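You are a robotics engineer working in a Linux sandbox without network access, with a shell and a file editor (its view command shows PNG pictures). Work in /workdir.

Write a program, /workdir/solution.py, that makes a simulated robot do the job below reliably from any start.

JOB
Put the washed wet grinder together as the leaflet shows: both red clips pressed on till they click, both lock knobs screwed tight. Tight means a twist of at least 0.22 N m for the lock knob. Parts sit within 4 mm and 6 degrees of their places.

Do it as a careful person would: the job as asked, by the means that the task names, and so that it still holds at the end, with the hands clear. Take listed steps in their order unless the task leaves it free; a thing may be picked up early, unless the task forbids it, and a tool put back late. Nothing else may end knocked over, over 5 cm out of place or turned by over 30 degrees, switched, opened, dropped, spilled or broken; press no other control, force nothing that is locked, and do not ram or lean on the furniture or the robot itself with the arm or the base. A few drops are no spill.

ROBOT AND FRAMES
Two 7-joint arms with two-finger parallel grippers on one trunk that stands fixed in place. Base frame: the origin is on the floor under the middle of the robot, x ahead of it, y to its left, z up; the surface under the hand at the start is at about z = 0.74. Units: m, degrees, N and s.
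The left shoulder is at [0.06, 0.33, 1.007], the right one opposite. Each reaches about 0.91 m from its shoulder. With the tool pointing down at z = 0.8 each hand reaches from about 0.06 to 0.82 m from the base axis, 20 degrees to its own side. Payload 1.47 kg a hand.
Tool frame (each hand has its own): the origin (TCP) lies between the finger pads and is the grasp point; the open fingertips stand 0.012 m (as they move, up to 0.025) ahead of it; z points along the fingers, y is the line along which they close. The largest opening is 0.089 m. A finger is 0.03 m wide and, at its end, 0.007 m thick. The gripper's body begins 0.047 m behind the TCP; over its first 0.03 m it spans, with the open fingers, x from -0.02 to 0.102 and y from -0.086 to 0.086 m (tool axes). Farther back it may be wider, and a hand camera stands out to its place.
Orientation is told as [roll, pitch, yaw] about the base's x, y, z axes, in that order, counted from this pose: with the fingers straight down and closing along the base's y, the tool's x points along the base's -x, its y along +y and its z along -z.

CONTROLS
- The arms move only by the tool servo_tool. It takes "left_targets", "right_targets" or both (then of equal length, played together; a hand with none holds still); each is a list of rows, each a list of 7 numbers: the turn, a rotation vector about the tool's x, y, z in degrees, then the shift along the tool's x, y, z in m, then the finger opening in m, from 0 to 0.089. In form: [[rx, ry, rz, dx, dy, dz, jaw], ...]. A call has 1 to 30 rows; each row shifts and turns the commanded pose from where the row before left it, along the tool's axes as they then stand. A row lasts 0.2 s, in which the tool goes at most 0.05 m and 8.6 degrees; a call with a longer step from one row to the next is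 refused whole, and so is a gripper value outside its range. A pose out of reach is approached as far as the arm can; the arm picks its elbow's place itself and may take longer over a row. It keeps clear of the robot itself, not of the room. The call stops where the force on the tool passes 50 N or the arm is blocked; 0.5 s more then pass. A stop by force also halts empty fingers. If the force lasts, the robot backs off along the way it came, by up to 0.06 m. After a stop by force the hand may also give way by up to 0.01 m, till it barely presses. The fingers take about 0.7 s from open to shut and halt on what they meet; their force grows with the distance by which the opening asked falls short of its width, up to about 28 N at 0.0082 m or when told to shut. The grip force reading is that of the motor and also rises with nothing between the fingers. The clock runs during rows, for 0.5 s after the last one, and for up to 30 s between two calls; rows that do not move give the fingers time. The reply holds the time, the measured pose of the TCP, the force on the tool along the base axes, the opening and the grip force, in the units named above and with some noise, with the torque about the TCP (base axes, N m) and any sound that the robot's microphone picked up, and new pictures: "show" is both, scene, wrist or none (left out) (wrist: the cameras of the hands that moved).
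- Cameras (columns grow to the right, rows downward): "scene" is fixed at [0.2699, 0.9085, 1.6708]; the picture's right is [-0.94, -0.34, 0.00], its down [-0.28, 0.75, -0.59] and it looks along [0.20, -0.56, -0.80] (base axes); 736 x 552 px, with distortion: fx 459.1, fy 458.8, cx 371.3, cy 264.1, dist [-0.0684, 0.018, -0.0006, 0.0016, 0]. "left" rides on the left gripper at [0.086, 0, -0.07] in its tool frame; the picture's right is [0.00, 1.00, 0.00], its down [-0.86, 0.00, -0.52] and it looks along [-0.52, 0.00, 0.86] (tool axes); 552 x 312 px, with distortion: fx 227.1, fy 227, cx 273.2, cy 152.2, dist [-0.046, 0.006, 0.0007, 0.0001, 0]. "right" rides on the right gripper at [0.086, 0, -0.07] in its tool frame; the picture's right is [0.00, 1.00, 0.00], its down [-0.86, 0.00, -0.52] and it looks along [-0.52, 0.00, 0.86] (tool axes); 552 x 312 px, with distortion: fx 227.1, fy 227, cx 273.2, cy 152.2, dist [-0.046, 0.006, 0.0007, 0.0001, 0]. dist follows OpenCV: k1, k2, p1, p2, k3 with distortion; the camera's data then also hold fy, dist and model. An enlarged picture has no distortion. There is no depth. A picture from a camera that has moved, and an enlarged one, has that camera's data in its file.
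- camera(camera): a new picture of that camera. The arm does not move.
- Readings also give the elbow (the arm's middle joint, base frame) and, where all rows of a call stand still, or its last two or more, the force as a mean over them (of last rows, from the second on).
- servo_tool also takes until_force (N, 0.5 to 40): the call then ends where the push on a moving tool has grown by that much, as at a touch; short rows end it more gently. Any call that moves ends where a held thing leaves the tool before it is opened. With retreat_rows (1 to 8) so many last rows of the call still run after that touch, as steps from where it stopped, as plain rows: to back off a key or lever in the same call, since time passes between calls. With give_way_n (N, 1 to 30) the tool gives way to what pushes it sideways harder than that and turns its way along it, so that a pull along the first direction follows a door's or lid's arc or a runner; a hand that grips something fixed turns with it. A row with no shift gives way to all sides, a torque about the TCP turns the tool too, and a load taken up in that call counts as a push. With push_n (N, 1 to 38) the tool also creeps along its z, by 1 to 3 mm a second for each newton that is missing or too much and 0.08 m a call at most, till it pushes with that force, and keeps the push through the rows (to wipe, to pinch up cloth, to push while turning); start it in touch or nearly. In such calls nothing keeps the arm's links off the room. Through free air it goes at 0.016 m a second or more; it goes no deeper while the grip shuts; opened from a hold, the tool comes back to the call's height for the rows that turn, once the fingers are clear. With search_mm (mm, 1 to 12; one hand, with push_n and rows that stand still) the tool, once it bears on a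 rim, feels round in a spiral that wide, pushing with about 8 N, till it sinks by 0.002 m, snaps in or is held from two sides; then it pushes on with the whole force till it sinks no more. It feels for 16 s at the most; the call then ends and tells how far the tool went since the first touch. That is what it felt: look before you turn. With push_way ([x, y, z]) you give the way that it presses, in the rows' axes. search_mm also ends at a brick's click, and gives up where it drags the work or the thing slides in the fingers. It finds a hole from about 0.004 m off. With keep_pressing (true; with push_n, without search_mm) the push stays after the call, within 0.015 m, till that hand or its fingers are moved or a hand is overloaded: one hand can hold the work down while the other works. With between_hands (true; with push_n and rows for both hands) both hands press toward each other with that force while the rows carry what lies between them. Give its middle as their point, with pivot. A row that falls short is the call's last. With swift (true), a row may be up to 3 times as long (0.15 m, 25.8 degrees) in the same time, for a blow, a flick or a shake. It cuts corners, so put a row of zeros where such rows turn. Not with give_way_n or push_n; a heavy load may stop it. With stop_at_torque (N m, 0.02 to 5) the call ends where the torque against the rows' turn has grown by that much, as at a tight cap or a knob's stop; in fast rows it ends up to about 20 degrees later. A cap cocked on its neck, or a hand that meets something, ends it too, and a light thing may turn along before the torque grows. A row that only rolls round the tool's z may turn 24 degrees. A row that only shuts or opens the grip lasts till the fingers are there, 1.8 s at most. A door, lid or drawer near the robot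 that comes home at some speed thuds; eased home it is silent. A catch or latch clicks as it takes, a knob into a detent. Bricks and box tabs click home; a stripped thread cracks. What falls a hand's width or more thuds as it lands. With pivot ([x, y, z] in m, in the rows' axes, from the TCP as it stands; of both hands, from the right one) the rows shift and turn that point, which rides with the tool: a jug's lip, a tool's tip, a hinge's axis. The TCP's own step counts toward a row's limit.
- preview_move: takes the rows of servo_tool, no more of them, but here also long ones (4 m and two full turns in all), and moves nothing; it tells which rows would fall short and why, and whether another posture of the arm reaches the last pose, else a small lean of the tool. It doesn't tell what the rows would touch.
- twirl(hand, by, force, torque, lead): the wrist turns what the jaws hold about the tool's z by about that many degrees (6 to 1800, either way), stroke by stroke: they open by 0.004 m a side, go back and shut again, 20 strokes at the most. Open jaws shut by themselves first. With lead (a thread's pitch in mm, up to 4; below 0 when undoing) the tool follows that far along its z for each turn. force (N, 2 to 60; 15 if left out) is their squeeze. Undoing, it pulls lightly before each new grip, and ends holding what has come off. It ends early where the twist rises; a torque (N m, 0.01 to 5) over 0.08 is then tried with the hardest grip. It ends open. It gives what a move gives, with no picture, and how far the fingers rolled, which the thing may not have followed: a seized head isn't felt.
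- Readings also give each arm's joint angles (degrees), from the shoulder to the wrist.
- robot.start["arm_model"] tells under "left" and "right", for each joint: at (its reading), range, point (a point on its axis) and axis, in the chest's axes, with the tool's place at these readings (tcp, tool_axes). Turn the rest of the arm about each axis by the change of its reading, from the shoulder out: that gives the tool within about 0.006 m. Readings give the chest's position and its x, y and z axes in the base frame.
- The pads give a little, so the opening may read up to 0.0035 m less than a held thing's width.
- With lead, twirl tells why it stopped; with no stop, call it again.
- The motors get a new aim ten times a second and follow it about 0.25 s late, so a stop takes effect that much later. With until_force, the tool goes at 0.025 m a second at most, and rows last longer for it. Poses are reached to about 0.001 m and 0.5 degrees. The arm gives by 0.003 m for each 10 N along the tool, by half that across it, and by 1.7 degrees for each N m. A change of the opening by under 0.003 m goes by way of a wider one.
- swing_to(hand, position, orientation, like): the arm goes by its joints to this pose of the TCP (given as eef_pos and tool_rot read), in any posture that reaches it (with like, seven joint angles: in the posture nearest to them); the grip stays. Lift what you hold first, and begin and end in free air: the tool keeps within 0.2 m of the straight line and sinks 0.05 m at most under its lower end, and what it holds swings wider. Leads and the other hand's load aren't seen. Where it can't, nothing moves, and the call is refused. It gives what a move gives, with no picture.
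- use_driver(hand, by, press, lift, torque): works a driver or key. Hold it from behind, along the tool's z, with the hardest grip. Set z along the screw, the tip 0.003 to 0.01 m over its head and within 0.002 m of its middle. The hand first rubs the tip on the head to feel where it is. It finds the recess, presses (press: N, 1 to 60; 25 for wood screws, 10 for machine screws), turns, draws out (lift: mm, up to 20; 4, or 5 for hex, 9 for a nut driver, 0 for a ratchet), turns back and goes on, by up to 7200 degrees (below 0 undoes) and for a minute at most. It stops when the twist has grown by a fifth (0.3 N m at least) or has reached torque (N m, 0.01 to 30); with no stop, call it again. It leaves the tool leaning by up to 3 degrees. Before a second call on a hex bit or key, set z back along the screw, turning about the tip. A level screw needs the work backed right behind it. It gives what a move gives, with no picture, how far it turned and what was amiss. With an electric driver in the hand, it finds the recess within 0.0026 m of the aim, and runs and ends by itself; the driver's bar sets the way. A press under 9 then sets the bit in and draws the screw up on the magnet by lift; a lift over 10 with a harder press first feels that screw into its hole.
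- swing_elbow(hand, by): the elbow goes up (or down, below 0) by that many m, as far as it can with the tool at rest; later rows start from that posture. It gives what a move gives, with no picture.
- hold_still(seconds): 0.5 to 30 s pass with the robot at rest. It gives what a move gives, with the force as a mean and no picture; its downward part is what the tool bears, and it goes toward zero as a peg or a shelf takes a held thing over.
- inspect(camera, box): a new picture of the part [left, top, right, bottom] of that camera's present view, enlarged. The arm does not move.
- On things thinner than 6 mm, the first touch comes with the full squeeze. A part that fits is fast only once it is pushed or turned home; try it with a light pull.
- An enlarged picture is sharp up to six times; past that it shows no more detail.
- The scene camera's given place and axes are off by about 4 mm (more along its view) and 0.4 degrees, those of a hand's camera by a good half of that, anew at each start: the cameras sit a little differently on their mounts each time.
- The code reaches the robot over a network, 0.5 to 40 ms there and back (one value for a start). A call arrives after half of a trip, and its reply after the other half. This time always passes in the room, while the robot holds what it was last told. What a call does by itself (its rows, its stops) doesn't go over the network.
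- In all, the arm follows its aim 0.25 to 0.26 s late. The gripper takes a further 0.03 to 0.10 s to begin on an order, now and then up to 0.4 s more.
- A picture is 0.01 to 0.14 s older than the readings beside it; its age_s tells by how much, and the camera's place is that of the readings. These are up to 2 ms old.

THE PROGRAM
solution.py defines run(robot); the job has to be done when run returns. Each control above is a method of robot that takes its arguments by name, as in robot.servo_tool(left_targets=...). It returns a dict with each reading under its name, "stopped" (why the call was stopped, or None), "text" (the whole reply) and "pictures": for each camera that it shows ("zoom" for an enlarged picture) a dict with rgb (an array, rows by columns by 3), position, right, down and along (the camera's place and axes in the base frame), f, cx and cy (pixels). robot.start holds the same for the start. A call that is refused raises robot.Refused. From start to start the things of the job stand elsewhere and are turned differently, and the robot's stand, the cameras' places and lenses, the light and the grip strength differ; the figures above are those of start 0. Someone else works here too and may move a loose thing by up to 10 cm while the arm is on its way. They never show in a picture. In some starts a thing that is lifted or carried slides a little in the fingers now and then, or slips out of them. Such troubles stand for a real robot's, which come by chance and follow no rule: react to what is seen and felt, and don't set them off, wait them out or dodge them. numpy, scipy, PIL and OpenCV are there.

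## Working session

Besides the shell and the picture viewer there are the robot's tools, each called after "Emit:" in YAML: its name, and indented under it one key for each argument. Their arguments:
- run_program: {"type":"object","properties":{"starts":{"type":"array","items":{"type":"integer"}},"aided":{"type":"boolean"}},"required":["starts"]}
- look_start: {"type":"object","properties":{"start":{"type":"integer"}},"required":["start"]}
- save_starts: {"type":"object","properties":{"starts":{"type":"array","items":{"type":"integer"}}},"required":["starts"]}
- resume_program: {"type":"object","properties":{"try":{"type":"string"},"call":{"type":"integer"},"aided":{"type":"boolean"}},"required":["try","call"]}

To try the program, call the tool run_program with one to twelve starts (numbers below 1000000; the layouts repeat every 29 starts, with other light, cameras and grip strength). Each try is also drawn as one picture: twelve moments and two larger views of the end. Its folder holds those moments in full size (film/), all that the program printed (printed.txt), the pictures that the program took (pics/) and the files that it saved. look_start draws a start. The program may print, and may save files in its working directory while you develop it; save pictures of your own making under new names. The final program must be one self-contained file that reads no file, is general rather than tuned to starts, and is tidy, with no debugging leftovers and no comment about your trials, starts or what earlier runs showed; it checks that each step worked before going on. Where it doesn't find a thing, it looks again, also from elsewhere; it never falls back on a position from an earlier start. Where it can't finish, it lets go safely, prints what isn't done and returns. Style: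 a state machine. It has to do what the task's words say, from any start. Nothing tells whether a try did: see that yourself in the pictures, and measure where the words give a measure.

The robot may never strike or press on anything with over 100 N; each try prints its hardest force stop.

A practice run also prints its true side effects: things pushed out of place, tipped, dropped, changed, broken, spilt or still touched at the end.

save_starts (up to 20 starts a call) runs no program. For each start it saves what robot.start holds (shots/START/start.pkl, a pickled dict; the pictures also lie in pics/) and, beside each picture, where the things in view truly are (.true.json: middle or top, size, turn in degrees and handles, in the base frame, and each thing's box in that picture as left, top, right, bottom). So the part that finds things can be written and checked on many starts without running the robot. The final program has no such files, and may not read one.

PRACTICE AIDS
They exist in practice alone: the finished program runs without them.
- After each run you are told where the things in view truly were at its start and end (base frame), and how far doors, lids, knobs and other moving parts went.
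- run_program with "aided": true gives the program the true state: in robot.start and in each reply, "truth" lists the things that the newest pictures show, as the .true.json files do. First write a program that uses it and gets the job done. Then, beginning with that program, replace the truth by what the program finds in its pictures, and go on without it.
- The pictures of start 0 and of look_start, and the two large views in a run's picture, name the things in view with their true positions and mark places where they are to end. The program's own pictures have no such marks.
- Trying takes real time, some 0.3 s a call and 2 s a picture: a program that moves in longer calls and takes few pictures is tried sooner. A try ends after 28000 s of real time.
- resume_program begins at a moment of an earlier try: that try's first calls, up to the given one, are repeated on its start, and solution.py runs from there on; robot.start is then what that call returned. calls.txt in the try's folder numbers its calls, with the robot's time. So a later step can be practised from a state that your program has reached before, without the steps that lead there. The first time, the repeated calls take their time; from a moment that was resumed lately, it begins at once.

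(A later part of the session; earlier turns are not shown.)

```bash
cd /workdir; cat src/g_eyes.py
```

```text
# ---------------------------------------------------------------- finding and measuring

CUBE = np.array(list(itertools.product((-1, 1), repeat=3)))
SUPPORT_SPREAD = {BASE: spread(0.6, 0.6, 0.2, 0.03, 0.03, 0.15), DRUM: spread(1.5, 1.5, 0.3, 0.1, 0.1, 0),
                  CRADLE: spread(1, 1, 0.3, 0.25, 0.25, 8)}
SLIDES = ((0, 0), (5, 0), (-5, 0), (10, 0), (2, 10), (2, -10), (15, 0), (10, 10), (10, -10), (20, 0), (25, 0))


def nearest_alike(kind, frame, like):
    """Of the poses in which the part looks as at `frame`, the one turned most nearly as `like`."""
    twist = heading(inverse(frame) @ like)
    return frame @ turn("z", twist - wrap(twist, kind.period) if kind.period else twist)


def pad_frame(tool):
    """The middle of the pads, with y across them and z upward along them."""
    across = tool[:3, 1]
    upward = unit(UP - across * across[2])
    return pose(apply(tool, [0, 0, 0.01]), np.c_[cross(across, upward), across, upward])


def overlap(thing, other):
    """Whether two things would take up the same room."""
    def core(one):
        return apply(one.frame, one.kind.middle + 0.7 * (one.kind.bulk.point - one.kind.middle))
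    return min(thing.gap(core(other), 0.01), other.gap(core(thing), 0.01)) < 0


class Eyes:
    """Finds things and measures them with the cameras."""

    def __init__(self, bench):
        self.bench, self.rig = bench, bench.rig
        self.scene = View(self.rig.robot.start["pictures"]["scene"], np.eye(4))
        self.overviews = []
        self.all_upright = True

    def zoom(self, hand, points, margin):
        return hand.close_up((np.asarray(points)[:, None] + margin * CUBE).reshape(-1, 3))

    def zoom_on(self, hand, kind, frame, margin):
        view = self.zoom(hand, apply(frame, kind.box), margin)
        if view is None:
            raise Setback(f"the {kind.name} is out of view")
        return view

    def look_from(self, hand, point, range_, spin, slant=0):
        """Aim the camera at the point, as near the slant as the arm allows; tells whether the hand got there."""
        goals = [hand.aim(point, range_, spin, outward) for outward in (0, 15, 31, 45)]
        for goal in sorted(goals, key=lambda goal: abs(180 - lean(goal @ CAMERA) - slant)):
            if self.bench.gap(apply(goal, self.bench.body(hand))) > 0.025 and self.bench.travel(hand, goal):
                hand.wait()
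                return True
        return False

    def look_out(self, point, range_, spins):
        """Bring a camera over the point; gives its hand, or None."""
        for hand in self.rig.hands[::1 if point[1] > -0.05 else -1]:
            self.bench.make_way(hand)
            if any(self.look_from(hand, point, range_, spin) for spin in spins):
                hand.set_jaw(max(hand.jaw, WIDE * (self.bench.gap(apply(hand.tool, hand_points(89)[1])) > 0.02)))
                return hand
        return None

    # finding

    def find_leaflet(self):
        """The leaflet is the tallest thing, so it is placed roughly from the scene camera before the arms move."""
        for guess in sightings(self.scene, LEAFLET, np.array([0.7, 0.15, TABLE]), 0.4, [])[:1]:
            self.bench.things.append(Thing(LEAFLET, guess.frame))

    def refine_leaflet(self, view):
        """No one picture of a hand's camera shows all of the leaflet, so it is fitted to all of them together."""
        self.overviews.append(view)
        for leaflet in self.bench.all(LEAFLET):
            guesses = sightings(view, LEAFLET, np.r_[leaflet.middle[:2], TABLE], 0.2, [])
            frames = [fit(LEAFLET.look, guess.frame, self.overviews, spread(8, 8, 0, 0, 0, 2), 0.012)
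                      for guess in [leaflet] + guesses]
            leaflet.frame = max(frames, key=lambda frame: evidence(LEAFLET, frame, self.overviews + [self.scene], [], 4 * MM))

    def rests(self, kind):
        return UPRIGHT if self.all_upright else kind.rests

    def scan(self, hand, view):
        """Take in what the hand's camera shows; each likely thing is tried in an enlarged picture."""
        along = view.frame[:3, 2]
        centre = view.eye + along * (TABLE - view.eye[2]) / along[2]
        for kind in LARGE + SMALL:
            if sum(thing.score > SURE for thing in self.bench.all(kind)) == kind.count:
                continue
            screens = self.bench.screens(*[thing for thing in self.bench.things if thing.score <= SURE and (
                thing.kind in SMALL or thing.kind is kind)])
            for guess in sightings(view, kind, centre, 0.42, screens, self.rests(kind))[:kind.count + 1]:
                if guess.score > 0.25:
                    self.confirm(hand, guess, screens)

    def confirm(self, hand, guess, screens):
        kind = guess.kind
        if any(other.score > SURE for other in self.rivals(Thing(kind, guess.frame))):
            return
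        best = self.sight_closely(hand, kind, guess.frame, screens, [raised(rest, TABLE) for rest in self.rests(kind)])
        if best and best.score > SEEN:
            thing = Thing(kind, best.frame, best.score)
            thing.sighting, thing.upset, rivals = best, len(self.rests(kind)) > 1, self.rivals(thing)
            if all(rival.score < thing.score for rival in rivals):
                self.bench.things = [other for other in self.bench.things if other not in rivals] + [thing]

    def rivals(self, thing):
        """The known things that can't be right if this one is."""
        rivals = [other for other in self.bench.things if other.kind is not LEAFLET and overlap(thing, other)]
        twins = sorted((other for other in self.bench.all(thing.kind) if other not in rivals), key=lambda twin: -twin.score)
        return rivals + twins[thing.kind.count - 1:]

    def sight_closely(self, hand, kind, frame, screens, rests):
        """The pose of a thing expected at `frame`, from an enlarged picture; another must show clearly better."""
        view = self.zoom(hand, apply(frame, kind.box), 0.012)
        if view is None:
            return None
        first = Sighting(view, kind, frame, 3 * MM, screens)
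        others = [Sighting(view, kind, reversed_about(frame, [0, 0, 0]), 3 * MM, screens)] if kind is WIPER else []
        if first.score < 0.55 and kind is not BASE:
            place = apply(frame, kind.middle) * [1, 1, 0]
            others += sight_near(view, kind, place, 0.02 if kind is WIPER else 0.012, screens, rests)
        return best_first([first] + [other for other in others if other.score > first.score + 0.04])[0]

    def relocate(self, hand, thing):
        """Measure a loose thing anew; tells whether it is still about where it was."""
        if thing.middle[2] > TABLE + 0.085:
            frame = self.measure_fitted(hand, thing)
            thing.frame = thing.frame if frame is None else frame
            return frame is not None
        best = self.sight_closely(hand, thing.kind, thing.frame, self.bench.screens(thing), [thing.frame])
        if best is None or best.score <= SEEN:
            return False
        thing.frame, thing.score, thing.sighting = nearest_alike(thing.kind, best.frame, thing.frame), best.score, best
        return True

    def view_round(self, thing):
        """Enlarged pictures of a thing, taken at a slant from several sides."""
        views, place = [], thing.middle
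        hand = self.look_out(place, 0.3, (180, 90, 270))
        for spin in range(30, 360, 60) if hand else ():
            if any(self.look_from(hand, place, range_, spin, 31) for range_ in (0.2, 0.28)):
                views.append(self.zoom(hand, [place], thing.kind.radius + 0.012))
        return [view for view in views if view]

    def tell_rest(self, thing, views):
        """Find which way up a thing lies, taking it as upright in doubt; tells whether the views show it at all."""
        kind, screens, place = thing.kind, self.bench.screens(thing), np.r_[thing.middle[:2], TABLE]
        frames = [sighting.frame for view, rest in itertools.product(views[::1 + len(views) // 5], kind.rests)
                  for sighting in sight_near(view, kind, place, 0.016, screens, [rest])[:1]]
        frames = [fit(kind.look, frame, views, spread(3, 3, 0, 0, 0, 8), 3 * MM, screens, pose(apply(frame, kind.middle)))
                  for frame in [thing.frame] + frames + [reversed_about(frame, kind.middle) for frame in frames]]
        thing.frame = max(frames, key=lambda frame: evidence(kind, frame, views, screens) * (1 + 0.03 * (lean(frame) < FALLEN)))
        score = agreement(kind, thing.frame, views, screens)
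        thing.score = max(thing.score, score)
        return score > SEEN

    def recheck(self, hand, view):
        """Forget the loose things in plain view that are no longer where they were."""
        for thing in self.bench.loose():
            plain = Match(view, thing.kind.look, thing.frame, self.bench.screens(thing)).share > 0.9
            if plain and not self.relocate(hand, thing):
                self.bench.things.remove(thing)

    def view_machine(self):
        """Pictures of the whole machine from above."""
        hands = (self.look_out(self.bench.one(BASE).middle, 0.36, [spin]) for spin in (180, 90, 270))
        return [hand.picture() for hand in hands if hand]

    def find_machine(self, views):
        """Find anew where the base stands and how the cradle is turned; what is fitted on them goes along."""
        base = self.bench.one(BASE)
        self.find_again(base, [guess.frame for view in views
                               for guess in sightings(view, BASE, np.r_[base.middle[:2], TABLE], 0.16, [])], views)
        for cradle in self.bench.all(CRADLE):
            if cradle.support:
                self.find_again(cradle, [cradle.frame @ turn("z", angle) for angle in range(-90, 90, 4)], views)

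    def find_again(self, thing, guesses, views):
        """Move a thing to the best of the guesses, if the views bear that out clearly better than its known pose."""
        kind, screens = thing.kind, [(drum.kind.bulk, drum.frame) for drum in self.bench.all(DRUM) if thing.support]
        guess = max([thing.frame] + guesses, key=lambda frame: evidence(kind, frame, views, screens, 3 * MM))
        frame = fit(kind.look, guess, views, spread(*(0.5, 0.5) if thing.support else (8, 8), 0, 0, 0, 4), 4 * MM, screens)
        if agreement(kind, frame, views, screens) > max(0.2, agreement(kind, thing.frame, views, screens) + 0.12):
            self.bench.correct(thing, frame)

    # measuring

    def calibrate(self, hand):
        """Measure the base from several sides, and with it how the camera sits on the hand."""
        base = self.bench.one(BASE)
        known = self.rig.other(hand).calibrated
        drive, studs = apply(base.frame, [[0, 0, 0.09], [STUD_X * MM, 0, 0.235]])
        ring = apply(base.frame, np.c_[circle(108), np.full(48, 84)] * MM)
        pair = apply(base.frame, [[STUD_X * MM, y * MM, 0.235] for y in (-STUD_Y, STUD_Y)])
        self.bench.make_way(hand)
        views = []
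        for point, range_, spin in ((drive, 0.22, 270), (studs, 0.18, 270), (studs, 0.18, 180), (drive, 0.28, 180),
                                    (drive, 0.22, 90), (studs, 0.18, 90), (studs, 0.2, 30), (drive, 0.27, 30)):
            if self.look_from(hand, point, range_, spin):
                views += ([self.zoom(hand, [drive], 0.012), self.zoom(hand, ring, 0)] if point is drive
                          else [self.zoom(hand, pair, 0.022)])
        views = [view for view in views if view]
        if len(views) < (3 if known else 6):
            return
        screens = self.bench.screens(base)
        unsure = spread(0.6, 0.6, 0.2, 0.03, 0.03, 0.15) if known else spread(6, 6, 0.5, 0.01, 0.01, 2)
        frame = fit_coarsely(BASE.look, base.frame, views, unsure)
        for reach in (3 * MM, 1.5 * MM):
            frame = fit(BASE.look, frame, views, unsure, reach, screens, mount_unsure=spread(3, 3, 3, 0.4, 0.4, 0.4))
        hand.calibrated = agreement(BASE, frame, views, screens) > SURE
        if not hand.calibrated:
            hand.mount[:] = np.eye(4)
        elif not known:
            base.frame, base.score = frame, 1.0

    def refit(self):
        """Place the things anew along their lines of sight, now that the cameras are known better."""
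        for thing in self.bench.loose():
            if thing.sighting:
                eye, middle = thing.sighting.view.eye, thing.middle
                ray = apply(thing.sighting.view.frame, thing.sighting.line) - eye
                thing.frame = shift(*(eye + ray * (middle[2] - eye[2]) / ray[2] - middle)) @ thing.frame

    def measure_grip(self, hand, thing, grip):
        """Where the thing is in the shut hand while it still stands; all but the drum are pushed to the pads' middle."""
        hand.wait()
        view = self.zoom_on(hand, thing.kind, thing.frame, 0.006)
        pads, start, unsure = pad_frame(view.tool), thing.frame, spread(3, 3, 0.1, 0.1, 0.1, 5)
        if thing.kind is not DRUM:
            aside = apply(inverse(view.tool) @ start, grip.frame[:3, 3])[1]
            start, unsure = shift(*-aside * pads[:3, 1]) @ start, spread(3, 0.2, 0.1, 0.1, 0.1, 5)
        thing.frame = fit(thing.kind.look, start, [view], unsure, 2.5 * MM, self.bench.screens(thing), pads)
        thing.in_hand = inverse(view.tool) @ thing.frame

    def measure_slide(self, hand):
        """Allow for any slide of the held thing, which goes down along the pads and round their middle."""
        thing, shape = hand.load, hand.load.kind.look
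        hand.wait()
        view = self.zoom_on(hand, thing.kind, hand.tool @ thing.in_hand, 0.012)
        held, screens, pads = view.tool @ thing.in_hand, self.bench.screens(thing), pad_frame(view.tool)
        rated = [(Match(view, shape, held, screens).quality() + 0.03, held)]
        for drop, tilt in SLIDES:
            start = pads @ shift(z=-drop * MM) @ turn("y", tilt) @ inverse(pads) @ held
            frame = fit(shape, start, [view], spread(0.7, 0.3, 4, 0.5, 5, 2), 3 * MM, screens, pads)
            match, (x, _, z) = Match(view, shape, frame, screens), apply(inverse(view.tool) @ frame, thing.kind.bulk.point).T
            pinched = ((np.abs(x) < 0.015) & (z < tip_reach(hand.width) - MM)).any()
            climb = apply(frame @ inverse(held), pads[:3, 3])[2] - pads[2, 3]
            if pinched and len(match.index) > 15 and match.quality() > SEEN:
                rated.append((match.quality() - 0.02 * bool(drop) - 0.04 * max(0.0, climb / MM - 1.5), frame))
            if max(quality for quality, _ in rated) > 0.55:
                break
        thing.frame = max(rated, key=lambda item: item[0])[1]
        thing.in_hand = inverse(view.tool) @ thing.frame

    def view_support(self, hand, support, seat):
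        """Pictures of what the held part is to sit on: of all of it, and of the seat."""
        hand.wait()
        views = [self.zoom(hand, apply(support.frame, support.kind.box), 0), self.zoom(hand, [seat[:3, 3]], 0.035)]
        views = [view for view in views if view]
        for view in views:
            view.screens.append((hand.load.kind.bulk, view.tool @ hand.load.in_hand))
        return views

    def measure_support(self, hand, support, views):
        """The support's pose as this hand's camera sees it."""
        screens, start = self.bench.screens(support, hand.load), support.frame
        if support.support:
            start = raised(start, (support.support.frame @ support.seat.frame)[2, 3] - start[2, 3])
        frame = fit(support.kind.look, start, views, SUPPORT_SPREAD[support.kind], 3 * MM, screens)
        if agreement(support.kind, frame, views, screens) < 0.2:
            return support.frame
        if support.support:
            self.bench.correct(support, frame)
        return frame

    def measure_fitted(self, hand, thing):
        """The pose of a part that has just been let go, or None if it doesn't show there."""
        hand.wait()
        kind, screens = thing.kind, self.bench.screens(thing)
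        view = self.zoom_on(hand, kind, thing.frame, 0.024 if kind is WIPER else 0.008)
        starts = [thing.frame] + ([reversed_about(thing.frame, [0, 0, 0])] if kind is WIPER else [])
        frames = [fit(kind.look, start, [view], spread(1.5, 1.5, 1.5, 1.5, 1.5, 5), 2.5 * MM, screens,
                      pose(apply(start, kind.middle))) for start in starts]
        frame = max(frames, key=lambda frame: evidence(kind, frame, [view], screens))
        return frame if agreement(kind, frame, [view], screens) > SEEN else None
```

```bash
cd /workdir; cat src/h_job.py src/z_main.py
```

```text
# ---------------------------------------------------------------- the job

LOOKOUTS = ((0.32, 0.2), (0.32, 0.6), (0.64, 0.6), (0.64, 0.15), (0.64, -0.15), (0.32, -0.22))
CLOSER_LOOKOUTS = tuple(itertools.product((0.28, 0.5, 0.72), (-0.32, -0.05, 0.2, 0.45, 0.72)))
PROBES = np.array([(0, 0, 0), (-1, 0, 0), (1, 0, 0), (0, 1, 0), (0, -1, 0), (-2, 0, 0)]) * MM
PATIENCE = 30
SEATED = 2 * MM
TIGHT = 0.31
LEAD = 1.25


class Job:
    """The state machine: each state is a method that returns the next one.

    `move` is the move in hand; it ends in `seat`, at `spot` on that seat's support, or else on the worktop."""

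    def __init__(self, robot):
        self.rig = Rig(robot)
        self.bench = Bench(self.rig)
        self.eyes = Eyes(self.bench)
        self.planner = Planner(self.bench)
        self.move = self.seat = self.spot = self.suspect = None
        self.views = []
        self.effort = self.searches = self.tries = 0

    @property
    def open_seats(self):
        return [seat for seat in SEATS if all(thing.seat is not seat for thing in self.bench.things)]

    def run(self):
        state = self.survey
        while state:
            state = self.attempt(state)

    def attempt(self, state):
        try:
            return state()
        except (Setback, ValueError, IndexError, cv2.error) as setback:
            print(f"{state.__name__}: {setback}")
            self.effort += 2
            return self.recover if self.effort <= PATIENCE else self.give_up

    # finding the parts

    def survey(self):
        self.eyes.find_leaflet()
        for place in LOOKOUTS:
            hand = self.eyes.look_out(np.r_[place, TABLE], 0.45, (180, 90, 270))
            if hand:
                view = hand.picture()
                self.eyes.refine_leaflet(view)
                self.eyes.scan(hand, view)
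        return self.search if self.bench.missing() else self.calibrate

    def search(self):
        """Look again, first at the place where something went amiss, then from other places, till nothing is missing."""
        spins = np.roll([180, 90, 270, 30], self.searches)
        self.searches += 1
        places = list(CLOSER_LOOKOUTS)
        doubtful = [thing.middle[:2] for thing in self.bench.loose() if thing.score <= CLEAR]
        if self.suspect is None and doubtful:
            self.suspect = doubtful[0]
        if self.suspect is not None:
            places = [self.suspect] + sorted(places, key=lambda place: np.linalg.norm(self.suspect - place))
        self.suspect = None
        for count, place in enumerate(places):
            hand = self.eyes.look_out(np.r_[place, TABLE], 0.38, spins)
            if hand:
                view = hand.picture()
                if not count:
                    self.eyes.recheck(hand, view)
                self.eyes.scan(hand, view)
                if not self.bench.missing():
                    break
        return self.choose

    def calibrate(self):
        for hand in self.rig.hands:
            if not hand.calibrated:
                self.eyes.calibrate(hand)
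        if not any(hand.calibrated for hand in self.rig.hands):
            self.bench.things.remove(self.bench.one(BASE))
            raise Setback("the base couldn't be measured")
        self.eyes.refit()
        self.bench.note_places()
        return self.choose

    def examine(self):
        """See which way up a part lies that may have fallen over."""
        thing = next(thing for thing in self.bench.loose(self.open_seats[0].kind) if thing.upset)
        thing.upset, views = False, self.eyes.view_round(thing)
        if not views or self.eyes.tell_rest(thing, views):
            return self.choose
        self.forget(thing)
        return self.search

    def review(self):
        """A part didn't go on: see whether the machine is still as it was."""
        self.bench.one(BASE).upset, views = False, self.eyes.view_machine()
        if views:
            self.eyes.find_machine(views)
        return self.choose

    def choose(self):
        """Plan the next move: a fallen part is stood up, an upright one goes to its seat."""
        self.move = self.seat = None
        self.effort += 1
        if not self.open_seats:
            return self.finish
        if self.effort > PATIENCE:
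            return self.give_up
        kind = self.open_seats[0].kind
        loose = self.bench.loose(kind)
        if not loose or not self.bench.all(BASE):
            raise Setback(f"the {(BASE if loose else kind).name} wasn't found")
        if not any(hand.calibrated for hand in self.rig.hands):
            return self.calibrate
        if self.bench.one(BASE).upset:
            return self.review
        if any(thing.upset for thing in loose):
            return self.examine
        fallen = [thing for thing in loose if lean(thing.frame) > FALLEN]
        first = (fallen or loose)[0]
        self.move = (self.planner.righting(first) if fallen else self.way_to_seat(loose)) or self.planner.clearing(first)
        if self.move is None:
            self.suspect = first.middle[:2]
            raise Setback(f"no way was found to grip the {kind.name}")
        self.move.thing.frame, self.tries = self.move.origin, 0
        return self.approach

    def way_to_seat(self, loose):
        """The move that takes one of the parts to a seat or, where that is hard, to a spot from which it is easier."""
        seats = [seat for seat in self.open_seats if seat.kind is loose[0].kind]
        support = self.bench.one(seats[0].support).frame
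        fitters = {hand: cost for hand, cost in zip(self.rig.hands, (0.0, 1.5)) if hand.calibrated}
        targets = [frame for seat in seats for frame in alike(seat.kind, support @ seat.frame)]
        move = direct = cheapest(self.planner.fitting(fitters, thing, seats[0], targets) for thing in loose)
        if direct is None or direct.cost > DEAR:
            move = cheapest([direct] + [self.planner.staging(fitters, thing, seats[0], targets) for thing in loose])
        if move and move is direct:
            self.spot = inverse(support) @ move.target
            self.seat = min(seats, key=lambda seat: distance(seat.frame, self.spot))
        return move

    # taking a part

    def approach(self):
        """Come over the part in two stages, measuring it at each."""
        move, hand, thing = self.move, self.move.hand, self.move.thing
        clear = move.grip.depth + 0.012
        self.bench.make_way(hand)
        hand.set_jaw(min(hand.jaw, move.opening))
        if not self.bench.travel(hand, hand.above(thing.frame @ move.grip.frame, clear + 0.06)):
            raise Setback(f"there is no way to the {thing.kind.name}")
        hand.set_jaw(move.opening)
        for nearer in (False, True):
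            if nearer:
                hand.go([raised(thing.frame @ move.grip.frame, clear)], 0.005, until_force=7)
                hand.wait()
            if not self.eyes.relocate(hand, thing):
                self.forget(thing)
                return self.search
            if distance(thing.frame, move.origin) > 0.006 or angle_between(thing.frame, move.origin) > 8:
                return self.choose
        return self.take

    def take(self):
        move, hand, thing = self.move, self.move.hand, self.move.thing
        goal = thing.frame @ move.grip.frame
        self.eyes.all_upright = False
        hand.go([raised(goal, hand.tool[2, 3] - goal[2, 3] - 0.003), goal], 0.004, until_force=7)
        hand.set_jaw(0)
        if not self.holds():
            raise Setback(f"the fingers missed the {thing.kind.name}")
        self.eyes.measure_grip(hand, thing, move.grip)
        hand.load, move.origin = thing, thing.frame
        return self.lift

    def lift(self):
        hand, thing = self.move.hand, self.move.thing
        if thing.kind is DRUM:
            hand.go([self.holding(tipped(thing.frame, angle)) for angle in np.linspace(0, HANGING, 18)[1:]], 0.008, 2.5)
        hand.go([raised(hand.command, 0.025)], 0.008)
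        return self.carry

    def holds(self):
        """Whether the fingers stand as far apart as the part is wide; a fallen one may turn between them."""
        width = self.move.grip.width
        least = width / 3 if lean(self.move.origin) > FALLEN else width - 0.0045
        return least < self.move.hand.width < width + 0.003

    def holding(self, frame):
        """The tool's pose at which the held part is at that pose."""
        return frame @ inverse(self.move.thing.in_hand)

    @property
    def landing(self):
        """The tool's pose at which the held part comes to rest."""
        target = self.move.target
        return self.holding(tipped(on_foot(target), HANGING) if self.move.thing.kind is DRUM else target)

    @property
    def entry(self):
        return self.seat.entry if self.seat else 0.0

    @property
    def shortfall(self):
        """How far the held part is above the place that it can be pushed to."""
        return self.move.hand.tool[2, 3] - self.landing[2, 3] - (self.seat.thread if self.seat else 0.0)

    # putting it in place

    def carry(self):
        """Take the part over its place, stopping where the camera can still see the seat under it."""
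        hand = self.move.hand
        if not any(self.bench.travel(hand, hand.above(self.landing, self.entry + HOVER + more)) for more in (0.045, 0.0)):
            raise Setback(f"there is no way to carry the {hand.load.kind.name}")
        if not self.holds():
            raise Setback(f"the {hand.load.kind.name} is no longer in the fingers")
        if not self.seat and hand.load.kind is not DRUM:
            return self.set_down
        self.eyes.measure_slide(hand)
        if self.seat:
            self.views = self.eyes.view_support(hand, self.bench.one(self.seat.support), self.move.target)
        hand.go([hand.above(self.landing, self.entry + HOVER)], 0.005, until_force=7)
        return self.align

    def set_down(self):
        """Lower the part till it meets the worktop."""
        hand = self.move.hand
        if not hand.feel([raised(self.landing, HOVER)], 0.005, 6):
            hand.feel([raised(self.landing, -0.013)], 0.003, 6)
        return self.release

    def align(self):
        """Measure the part and its support with the same camera, so that the camera's errors cancel."""
        move, hand = self.move, self.move.hand
        self.eyes.measure_slide(hand)
        if self.seat:
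            support = self.bench.one(self.seat.support)
            self.views = self.views + self.eyes.view_support(hand, support, move.target)
            move.target = self.eyes.measure_support(hand, support, self.views) @ self.spot
        self.views = []
        return self.insert

    def insert(self):
        """Lower the part till it touches; each further try aims a little to another side."""
        hand, self.rig.sounds = self.move.hand, []
        goal = shift(*apply(turn("z", heading(self.landing)), PROBES[self.tries])) @ self.landing
        for rise in (0.014, 0.009, 0.004):
            hand.go([raised(goal, self.entry + rise)], 0.005, until_force=7)
        if not hand.feel([raised(goal, -0.013)], 0.002, 4 if hand.load.kind is DRUM else 6) and not self.clicked():
            raise Setback(f"the {hand.load.kind.name} met nothing at its place")
        hand.wait()
        return self.settle

    def settle(self):
        """Go on by the kind of part, and by how far down it has got."""
        kind = self.move.thing.kind
        if kind is DRUM:
            return self.roll_down
        if kind is CLIP:
            return self.click
        if self.shortfall > SEATED:
            return self.ease
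        return self.screw if kind is KNOB else self.release

    def ease(self):
        """The part has stopped short: see whether it slid in the fingers, else let it find its way in under a push."""
        hand = self.move.hand
        for options in ({}, {"give_way_n": 2}, {"search_mm": 4}):
            if options:
                hand.press_down(8, 10, **options)
            self.eyes.measure_slide(hand)
            if self.shortfall <= SEATED:
                return self.settle
        return self.retry

    def retry(self):
        """Lift the part off, to measure and try again."""
        hand = self.move.hand
        if self.tries + 1 == len(PROBES):
            raise Setback(f"the {hand.load.kind.name} doesn't go on")
        self.tries += 1
        hand.go([raised(hand.tool, max(0.0, self.entry - self.shortfall) + 0.012)], 0.005, until_force=15)
        return self.carry

    def roll_down(self):
        hand, target = self.move.hand, self.move.target
        if self.shortfall > 0.005:
            raise Setback("the drum met something above its place")
        last = 3.2 if on_foot(target) is not target else 0.0
        hand.go([self.holding(tipped(on_foot(target), angle)) for angle in np.linspace(HANGING, last, 18)], 0.006, 2)
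        hand.go([self.holding(target)], 0.003, 1)
        return self.release

    def click(self):
        """Press the clip on till it is heard to take."""
        hand = self.move.hand
        if not self.clicked():
            hand.feel([raised(hand.tool, -0.008)], 0.001, 9)
        return self.release if self.clicked() else self.retry

    def clicked(self):
        return self.move.thing.kind is CLIP and any("snap" in sound or "click" in sound for sound in self.rig.sounds)

    def screw(self):
        """Turn the knob down its stud till it is tight on the lock arm."""
        hand = self.move.hand
        tight = any("rose to the torque" in hand.use("twirl", by=1800, force=15, torque=TIGHT, lead=LEAD)["text"]
                    for _ in range(6))
        if tight and self.shortfall + self.seat.thread < 0.005:
            hand.jaw = hand.width
            return self.release
        for _ in range(3):
            hand.use("twirl", by=-900, force=15, lead=-LEAD)
        hand.set_jaw(0)
        return self.retry

    def release(self):
        move, hand, thing = self.move, self.move.hand, self.move.thing
        thing.frame = nearest_alike(thing.kind, hand.tool @ thing.in_hand, move.target)
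        hand.set_jaw(move.grip.width + RELEASE)
        hand.load = None
        self.withdraw(hand, move.grip.depth + 0.01)
        return self.verify if self.seat else self.check_spot

    def withdraw(self, hand, clear):
        """Lift the hand off the part, and on to where the camera has it all in view."""
        start = hand.tool
        if hand.follow([raised(start, clear)], 0.005, until_force=10) not in (None, SHORT):
            raise Setback("the hand is caught")
        hand.follow([hand.above(start, clear + 0.03)], 0.02)

    def check_spot(self):
        """See how a part stands that has been put down on the worktop."""
        move, thing = self.move, self.move.thing
        thing.frame, thing.upset = move.target, lean(move.origin) > FALLEN
        if thing.upset or self.eyes.relocate(move.hand, thing):
            return self.choose
        self.forget(thing)
        return self.search

    def verify(self):
        """See that the part is in its seat. If it doesn't show there, it is looked for on the worktop."""
        move, hand, thing, kind = self.move, self.move.hand, self.move.thing, self.seat.kind
        support = self.bench.one(self.seat.support)
        place = nearest_alike(kind, support.frame @ self.seat.frame, move.target if kind.period else support.frame)
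        seen = self.eyes.measure_fitted(hand, thing)
        for spin in (180, 90, 270):
            if not sits(kind, seen, place) and self.eyes.look_from(hand, thing.middle, 0.2, spin):
                again = self.eyes.measure_fitted(hand, thing)
                seen = seen if again is None else again
        if seen is not None and not sits(kind, seen, place):
            thing.frame = seen
            raise Setback(f"the {kind.name} doesn't sit right")
        thing.frame = place @ turn("z", heading(inverse(place) @ seen)) if kind is CRADLE and seen is not None else place
        thing.support, thing.seat, thing.score = support, self.seat, CLEAR if seen is None else 1.0
        self.planner.failed, self.effort = [], 0
        return self.search if seen is None else self.choose

    # when something goes wrong

    def forget(self, thing):
        self.suspect = thing.middle[:2]
        self.bench.things.remove(thing)

    def recover(self):
        """Get clear and look again. What is still held is put back or, where that has failed too, put down."""
        move = self.move
        if move is None:
            return self.search
        hand, thing = move.hand, move.thing
        self.planner.failed.append((hand, move.origin @ move.grip.frame))
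        hand.wait(3)
        if hand.load and self.holds() and move.target is not move.origin:
            hand.follow([raised(hand.tool, 0.03)], 0.005, until_force=15)
            self.bench.one(BASE).upset = bool(self.seat)
            move.target, self.seat, self.tries = move.origin, None, 0
            return self.carry
        self.move, self.suspect, thing.upset = None, thing.middle[:2], len(thing.kind.rests) > 1
        if hand.load:
            thing.frame = hand.tool @ thing.in_hand
            self.forget(thing)
        self.let_go(hand, move)
        return self.search

    def let_go(self, hand, move):
        """Lower whatever is in the fingers till it rests, open them and lift them clear."""
        if hand.load and hand.width > 1.5 * MM:
            hand.follow([raised(hand.tool, TABLE - hand.tool[2, 3])], 0.004, until_force=6)
        hand.load = None
        hand.set_jaw(max(hand.jaw, move.grip.width + RELEASE))
        self.withdraw(hand, move.grip.depth + 0.01)

    def give_up(self):
        if self.move:
            with contextlib.suppress(Setback):
                self.let_go(self.move.hand, self.move)
        return self.finish

    def finish(self):
        for hand in self.rig.hands:
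            with contextlib.suppress(Setback):
                self.bench.travel(hand, hand.park)
        undone = [seat.kind.name for seat in self.open_seats]
        unseen = [thing.kind.name for thing in self.bench.things if thing.seat and thing.score <= CLEAR]
        print("Not done: " + ", ".join(undone) if undone else "The grinder is put together.")
        if unseen:
            print("Felt to go home but not seen there: " + ", ".join(unseen))
        return None


def sits(kind, frame, place):
    """Whether a part seen at `frame` is in its place; the cradle is free to turn on its bush.

    A clip has clicked and a knob has come tight by now, so it is enough that they show."""
    if frame is None or kind in (CLIP, KNOB):
        return frame is not None
    off = inverse(place) @ nearest_alike(kind, frame, place)
    x, y, z = apply(off, kind.middle) - kind.middle
    slant = math.degrees(math.asin(abs(off[2, 0]))) if kind is STONE else lean(off)
    return math.hypot(x, y) < 0.0055 and abs(z) < 0.0035 and slant < 6 and abs(heading(off)) < (20 if kind is CRADLE else 8)


def run(robot):
    Job(robot).run()
```

```bash
cd /workdir; cat src/c_vision.py
```

```text
# ---------------------------------------------------------------- pictures

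NEAREST = 0.16
UPRIGHT = (np.eye(4),)


class View:
    """A picture with its camera; the mount's correction is shared by all views of that camera."""

    def __init__(self, picture, mount):
        self.rgb = picture["rgb"]
        self.height, self.width = self.rgb.shape[:2]
        self.focal = float(picture["f"]), float(picture.get("fy", picture["f"]))
        self.centre = float(picture["cx"]), float(picture["cy"])
        self.lens = [float(value) for value in picture.get("dist", [0.0] * 5)]
        axes = np.c_[picture["right"], picture["down"], picture["along"]]
        self.stated = pose(picture["position"], Rotation.from_matrix(axes).as_matrix())
        self.mount = mount
        self.screens = []
        self.smoothed, self.fields = {}, {}

    @property
    def frame(self):
        return self.stated @ self.mount

    @property
    def eye(self):
        return self.frame[:3, 3]

    def pixel_size(self, point):
        return max(apply(inverse(self.frame), point)[2], 0.02) / self.focal[0]

    def pixels(self, x, y, z):
        z = np.maximum(z, 1e-3)
        x, y = x / z, y / z
        if any(self.lens):
            k1, k2, p1, p2, k3 = self.lens
            r2 = np.minimum(x * x + y * y, 4.0)
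            gain = 1 + r2 * (k1 + r2 * (k2 + r2 * k3)) + 2 * (p1 * y + p2 * x)
            x, y = x * gain + p2 * r2, y * gain + p1 * r2
        return x * self.focal[0] + self.centre[0], y * self.focal[1] + self.centre[1]

    def project(self, points):
        return np.stack(self.pixels(*np.moveaxis(apply(inverse(self.frame), points), -1, 0)), -1).clip(-9e3, 9e3)

    def ahead(self, points):
        return points[(points - self.eye) @ self.frame[:3, 2] > 0.01]

    def inside(self, pixels, border=2.0):
        return ((pixels >= border) & (pixels <= [self.width - 1 - border, self.height - 1 - border])).all(-1)

    def screened(self, points, screens=()):
        """Which points are hidden by the fingers or by other things."""
        hidden = np.zeros(len(points), bool)
        for shape, frame in itertools.chain(self.screens, screens):
            back = inverse(frame)
            hidden |= shape.hides(apply(back, points), apply(back, self.eye))
        return hidden

    def silhouette(self, placed):
        """The pixels that (shape, frame) pairs cover."""
        mask = np.zeros((self.height, self.width), np.uint8)
        for shape, frame in placed:
            for corners in shape.corners:
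                points = self.ahead(apply(frame, corners))
                if len(points) > 2:
                    hull = cv2.convexHull(np.round(8 * self.project(points)).astype(np.int32))
                    cv2.fillConvexPoly(mask, hull, 1, shift=3)
        return mask

    def image(self, blur):
        if blur not in self.smoothed:
            self.smoothed[blur] = cv2.GaussianBlur(self.rgb.astype(np.float32), (0, 0), blur)
        return self.smoothed[blur]

    def edge_field(self, scale):
        """The edges' directions (as doubled angles), spread over about `scale` pixels."""
        scale = 2 ** max(0, round(math.log2(scale)))
        if scale not in self.fields:
            image = np.log(self.image(0.5 * scale) + 20)
            across, down = (cv2.Sobel(image, cv2.CV_32F, *order) * scale / 8 for order in ((1, 0), (0, 1)))
            field = np.dstack([(across ** 2 - down ** 2).mean(2), (2 * across * down).mean(2)])
            field /= np.linalg.norm(field, axis=2, keepdims=True) + 0.035 ** 2
            self.fields[scale] = cv2.GaussianBlur(field, (0, 0), 0.6 * scale)
        return self.fields[scale]

    def edge_offsets(self, pixels, normals, contrast, reach):
        """Offset along each normal to the likeliest edge within about `reach` pixels, and its strength."""
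        scale = 2 ** max(0, round(math.log2(reach / 3)))
        step = 0.5 * scale
        offsets = np.arange(-math.ceil(2.5 * reach / step) - 2, math.ceil(2.5 * reach / step) + 3) * step
        along = np.c_[-normals[:, 1], normals[:, 0]] * scale
        line = pixels[:, None] + offsets[None, :, None] * normals[:, None]
        profile = sum(lookup(self.image(0.7 * scale), line + k * along[:, None]) for k in (-1.5, 0, 1.5)) / 3
        change = profile[:, 2:] - profile[:, :-2]
        slope = np.linalg.norm(change, axis=2) * (change.sum(2) * contrast[:, None] >= 0)
        level = cv2.blur(profile.mean(2), (7, 1))[:, 2:-2]
        left, middle, right = slope[:, :-2], slope[:, 1:-1], slope[:, 2:]
        strength = middle / (1.0 + 0.02 * level)
        merit = ((middle >= left) & (middle > right)) * strength / (strength + 3) * np.exp(
            -0.5 * (offsets[2:-2] / reach) ** 2)
        best = np.arange(len(pixels)), merit.argmax(1)
        bend = np.minimum(left[best] - 2 * middle[best] + right[best], -1e-6)
        fine = np.clip(0.5 * (left[best] - right[best]) / bend, -0.5, 0.5)
        return offsets[2:-2][best[1]] + fine * step, strength[best] * (merit[best] > 0)


def lookup(image, pixels, border=cv2.BORDER_REPLICATE):
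    return cv2.remap(image, pixels.astype(np.float32), None, cv2.INTER_LINEAR, borderMode=border)


class Match:
    """The visible edges of a placed shape in one view."""

    def __init__(self, view, shape, frame, screens=(), whole=False):
        self.view, self.shape = view, shape
        self.index = index = shape.seen_edges(apply(inverse(frame), view.eye))
        if not whole:
            points = apply(frame, shape.point[index])
            keep = view.inside(view.project(points), 4)
            self.index = index[keep][~view.screened(points[keep], screens)]
        self.share = len(self.index) / max(len(index), 1)
        self.move(frame)

    def move(self, frame):
        self.points = apply(frame, self.shape.point[self.index])
        self.pixels = self.view.project(self.points)
        ahead = self.points + 0.2 * MM * self.shape.tangent[self.index] @ frame[:3, :3].T
        along = unit(self.view.project(ahead) - self.pixels)
        self.normals = np.c_[-along[:, 1], along[:, 0]]
        self.grain = self.view.pixel_size(self.points.mean(0) if len(self.index) else frame[:3, 3])

    def equations(self, reach):
        """For each sample: the offset to the picture's edge, its weight, and how it follows a shift of the point."""
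        reach = max(1.2, reach / self.grain)
        offset, strength = self.view.edge_offsets(self.pixels, self.normals, self.shape.contrast[self.index], reach)
        weight = np.clip((strength - 0.6) / 2.0, 0, 1) / (1 + (offset / (0.7 * reach)) ** 2) ** 2
        gradient = np.stack([((self.view.project(self.points + step) - self.pixels) * self.normals).sum(1)
                             for step in np.eye(3) * 1e-5], 1) / 1e-5
        return offset, weight / (0.7 ** 2 + (0.35 * MM / self.grain) ** 2), gradient

    def likeness(self, field, columns, rows):
        """How well the picture's edges run like the shape's, for each row of places of the samples."""
        x, y = self.normals.T
        seen = cv2.remap(field, columns.astype(np.float32, copy=False), rows.astype(np.float32, copy=False),
                         cv2.INTER_LINEAR)
        return seen.reshape(len(seen), -1) @ np.float32([x * x - y * y, 2 * x * y]).T.ravel() / len(x)

    def quality(self, blur=0.5 * MM):
        if len(self.index) < 8:
            return 0.0
        return float(self.likeness(self.view.edge_field(blur / self.grain), *self.pixels.T[:, None])[0])


def agreement(kind, frame, views, screens):
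    """How well the views bear out that a part stands at this pose, from 0 to 1."""
    matches = [Match(view, kind.look, frame, screens) for view in views]
    return float(np.median([match.quality() for match in matches if len(match.index) >= 8] or [0.0]))


def evidence(kind, frame, views, screens, blur=0.5 * MM):
    """Like agreement, but a pose that accounts for more edges counts for more."""
    matches = [Match(view, kind.look, frame, screens) for view in views]
    return sum(len(match.index) * (match.quality(blur) - 0.25) for match in matches)


def spread(x, y, z, about_x, about_y, about_z):
    """How unsure a pose is: mm along and degrees about three axes."""
    return np.r_[np.array([x, y, z]) * MM, np.radians([about_x, about_y, about_z])] + 1e-7


def fit(shape, start, views, unsure, reach, screens=(), about=None, mount_unsure=None):
    """Move a shape from `start` till its edges lie on the pictures'; `unsure` is told in the frame `about`.

    With `mount_unsure`, the camera's mount is corrected along the way."""
    about = pose(start[:3, 3]) if about is None else about
    prior = 1 / np.r_[unsure, spread(0, 0, 0, 0, 0, 0) if mount_unsure is None else mount_unsure] ** 2
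    mount, mount_start = views[0].mount, views[0].mount.copy()
    state, frame = np.zeros(12), start
    for count, width in enumerate(np.r_[np.geomspace(reach, 0.35 * MM, 8), 0.35 * MM]):
        if count % 3 == 0:
            matches = [match for view in views if len((match := Match(view, shape, frame, screens)).index) > 3]
        normal, pull = np.diag(prior), -prior * state
        for match in matches:
            match.move(frame)
            offset, weight, gradient = match.equations(width)
            rows = np.hstack([sign * np.c_[gradient @ at[:3, :3], cross(match.points - at[:3, 3], gradient) @ at[:3, :3]]
                              for sign, at in ((1, about @ shift(*state[:3])), (-1, match.view.frame))])
            normal, pull = normal + rows.T @ (rows * weight[:, None]), pull + rows.T @ (weight * offset)
        state += np.linalg.solve(normal, pull)
        frame = about @ pose(state[:3], rotation(state[3:6])) @ inverse(about) @ start
        if mount_unsure is not None:
            mount[:] = mount_start @ pose(state[6:9], rotation(state[9:]))
    return frame


def grid(half, step):
    """Level offsets within a square."""
    line = np.arange(-math.ceil(half / step), math.ceil(half / step) + 1) * step
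    return np.stack(np.meshgrid(line, line, [0.0], indexing="ij"), -1)[:, :, 0]


def sweep_edges(view, shape, frames, offsets, step, covered, whole=True):
    """For each frame, the offset at which the shape's edges agree best with the picture: (score, frame), best first."""
    field = view.edge_field(step / view.pixel_size(frames[0][:3, 3])) * (1 - covered)[..., None]
    shifts = np.ascontiguousarray((offsets @ view.frame[:3, :3]).T[..., None], np.float32)
    found = []
    for frame in frames:
        match = Match(view, shape, frame, whole=whole)
        match.index = match.index[np.linspace(0, len(match.index) - 1, 40).astype(int)]
        match.move(frame)
        local = np.ascontiguousarray(apply(inverse(view.frame), match.points).T[:, None], np.float32)
        scores = match.likeness(field, *view.pixels(*(local + shifts)))
        found.append((float(scores.max()), shift(*offsets[scores.argmax()]) @ frame))
    return sorted(found, key=lambda item: -item[0])


def fit_coarsely(shape, frame, views, unsure):
    """Shift the shape and the camera's mount so that they account for where each view shows the shape."""
    rows, seen = [], []
    for view in views:
        found = sweep_edges(view, shape, [frame], grid(0.021, 1.5 * MM).reshape(-1, 3), 1.5 * MM,
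                            view.silhouette(view.screens), whole=False)[0][1]
        ray = view.frame[:3, 2]
        rows.append((np.eye(3) - np.outer(ray, UP) / ray[2])[:2] @ np.c_[np.eye(3)[:, :2], -view.frame[:3, :2]])
        seen.append(found[:2, 3] - frame[:2, 3])
    rows, seen = np.concatenate(rows), np.concatenate(seen)
    weight = np.ones(len(seen))
    for _ in range(8):
        prior = np.diag((MM / np.r_[unsure[:2], 4 * MM, 4 * MM]) ** 2)
        state = np.linalg.solve(rows.T @ (rows * weight[:, None]) + prior, rows.T @ (weight * seen))
        weight = 1 / (1 + ((rows @ state - seen) / (1.5 * MM)) ** 2)
    views[0].mount[:] = views[0].mount @ shift(*state[2:])
    return shift(*state[:2]) @ frame


def tints(colours):
    logs = np.log(np.asarray(colours, np.float32) + 8)
    return np.stack([logs.mean(-1), logs[..., 0] - logs[..., 1], logs[..., 2] - logs[..., 1]], -1)


def tint_misfit(view, kind, frame, covered):
    """How far the colour within the part's outline is from its own, in units of the usual scatter."""
    outline = view.silhouette([(kind.bulk if kind in (DRUM, LID) else kind.look, frame)])
    width = max(1, round(2 * MM / view.pixel_size(frame[:3, 3])))
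    inner, near, far = (change(outline, np.ones((2 * steps * width + 1,) * 2, np.uint8))
                        for change, steps in ((cv2.erode, 1), (cv2.dilate, 2), (cv2.dilate, 9)))
    inner, around = inner > covered, (far > near) > covered
    if inner.sum() < 3 or around.sum() < 3:
        return 9.0
    seen = tints(np.percentile(view.rgb[inner], 75 if kind is BUSH else 50, 0)) - tints(np.median(view.rgb[around], 0))
    colourful = np.linalg.norm(kind.tint[1:])
    return float(np.linalg.norm((seen - kind.tint) / [0.25, *[0.06 + 0.25 * colourful] * 2]))


def blobs(view, kind, centre, half, covered, count):
    """Places near the centre, at its height, that stand out from their surroundings in the part's colour."""
    places = centre + grid(half, 2.5 * MM)
    pixels = view.project(places)
    free = lookup(1 - covered, pixels, cv2.BORDER_CONSTANT).astype(np.float32)
    free *= places[..., 0] > NEAREST
    colours = lookup(view.image(0.7), pixels)
    colours = tints(cv2.dilate(colours, np.ones((3, 3))) if kind.tint[0] > 0 else colours) * free[..., None]
    size = min(kind.radius, 0.05) / (2.5 * MM)
    weight = cv2.GaussianBlur(free, (0, 0), 0.4 * size)
    colours = cv2.GaussianBlur(colours, (0, 0), 0.4 * size) / (weight[..., None] + 1e-3) * np.float32([1, 3, 3])
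    way, merits = unit(kind.tint * [1, 3, 3]), []
    for step in np.round(circle(1.5 * size * (1.5 if kind is CRADLE else 1), count=8)).astype(int):
        contrast = colours - np.roll(colours, step, (0, 1))
        along = contrast @ way
        merit = along - 0.6 * np.linalg.norm(contrast - along[..., None] * way, axis=2)
        merits.append(np.where(np.roll(weight, step, (0, 1)) > 0.3, merit, 0.3 * (kind.tint * [1, 3, 3]) @ way))
    merit = np.sort(merits, 0)[1:4].mean(0) * (free > 0.5)
    peaks = (merit == cv2.dilate(merit, np.ones((2 * int(size) + 1,) * 2))) & (merit > 0.12 * (kind.tint * [1, 3, 3]) @ way)
    return places[peaks][np.argsort(-merit[peaks])[:count]]


def outlines(view, kind, centre, half, covered, count):
    """Places near the centre where the picture's edges run like those of an upright round part."""
    tile, step = 0.05, 2 * MM
    places = centre + grid(half, 2 * tile).reshape(-1, 3)
    found = [sweep_edges(view, kind.look, [shift(*place)], grid(tile, step).reshape(-1, 3), step, covered)[0]
             for place in places[view.inside(view.project(places), -25) & (places[:, 0] > NEAREST - tile)]]
    return [frame[:3, 3] for score, frame in sorted(found, key=lambda item: -item[0])[:count] if score > 0.25]


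class Sighting:
    """A guess at a part's pose, fitted to a view and marked by how well the view bears it out."""

    def __init__(self, view, kind, frame, reach, screens):
        self.view, self.kind = view, kind
        pivot = pose(apply(frame, kind.middle))
        self.frame = fit(kind.look, frame, [view], spread(8, 8, 0, 0, 0, 10), reach, screens, pivot)
        self.line = apply(inverse(view.frame) @ self.frame, kind.middle)
        match = Match(view, kind.look, self.frame, screens)
        self.share, self.quality = match.share, match.quality()
        self.misfit = tint_misfit(view, kind, self.frame, view.silhouette(screens + view.screens))
        off_colour = np.clip(0.1 * (self.misfit - 1.5), 0.0, 0.2 if kind in LARGE else 1.0)
        self.score = self.quality - off_colour - 0.5 * max(0.0, 0.8 - self.share)


def turned(kind, place, angles, rest=UPRIGHT[0]):
    """Poses of a part with its middle over the place, which is on the surface that it rests on."""
    middle = apply(rest, kind.middle) * [1, 1, 0]
    return [shift(*place) @ turn("z", angle) @ shift(*-middle) @ rest for angle in angles]


def reversed_about(frame, point):
    """The pose turned half round the upright through one of its points."""
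    pivot = pose(apply(frame, point))
    return pivot @ turn("z", 180) @ inverse(pivot) @ frame


def distinct(found, count):
    """The best of the (score, frame) pairs that are turned well apart."""
    kept = []
    for score, frame in found:
        if score > max(0.12, 0.6 * found[0][0]) and all(angle_between(frame, other) > 25 for other in kept):
            kept.append(frame)
    return kept[:count]


def sight_near(view, kind, place, half, screens, rests=UPRIGHT):
    """The likeliest poses of a part that rests within `half` of the place."""
    covered = view.silhouette(screens + view.screens)
    step = max(2 * MM, kind.radius / 20, half / 8)
    angles = np.arange(0, kind.period or 1, 1.3 * math.degrees(step / kind.radius))
    frames = [frame for rest in rests
              for frame in turned(kind, place, angles if rest[2, 2] ** 2 > 0.9 else np.arange(0, 360, 10), rest)]
    found = sweep_edges(view, kind.look, frames, grid(half, step).reshape(-1, 3), step, covered)
    return best_first([Sighting(view, kind, frame, step, screens) for frame in distinct(found, 2 + len(rests))])


def sightings(view, kind, centre, half, screens, rests=UPRIGHT):
    """The likeliest poses of parts of a kind that rest within `half` of the centre, at the centre's height."""
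    covered = view.silhouette(screens + view.screens)
    if kind in SMALL:
        height = UP * min(kind.middle[2], 0.02)
        places = list(blobs(view, kind, centre + height, half, covered, kind.count + 4) - height)
        if not kind.period:
            places += [place for place in outlines(view, kind, centre, half, covered, kind.count + 2)
                       if all(np.linalg.norm(place - other) > 0.006 for other in places)]
        near = max(0.008 if len(rests) == 1 else 0.016, 0.4 * kind.radius)
        return best_first([sighting for place in places
                           for sighting in sight_near(view, kind, place, near, screens, rests)[:1]])
    step = 10 * MM
    offsets = grid(half, step).reshape(-1, 3)
    offsets = offsets[view.inside(view.project(centre + offsets), -20) & (centre[0] + offsets[:, 0] > NEAREST)]
    if not len(offsets):
        return []
    angles = np.arange(-130, -50, 4) if kind is LEAFLET else np.arange(0, kind.period or 1, 15 if kind is BASE else 8)
    found = []
    for frame in distinct(sweep_edges(view, kind.look, turned(kind, centre, angles), offsets, step, covered), 2):
        frames = [frame @ turn("z", angle) for angle in (np.arange(-12, 13, 2) if kind.period else [0])]
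        frame = sweep_edges(view, kind.look, frames, grid(0.02, 4 * MM).reshape(-1, 3), 4 * MM, covered)[0][1]
        found.append(Sighting(view, kind, frame, 4 * MM, screens))
    return best_first(found)


def best_first(found):
    return sorted(found, key=lambda sighting: -sighting.score)
```

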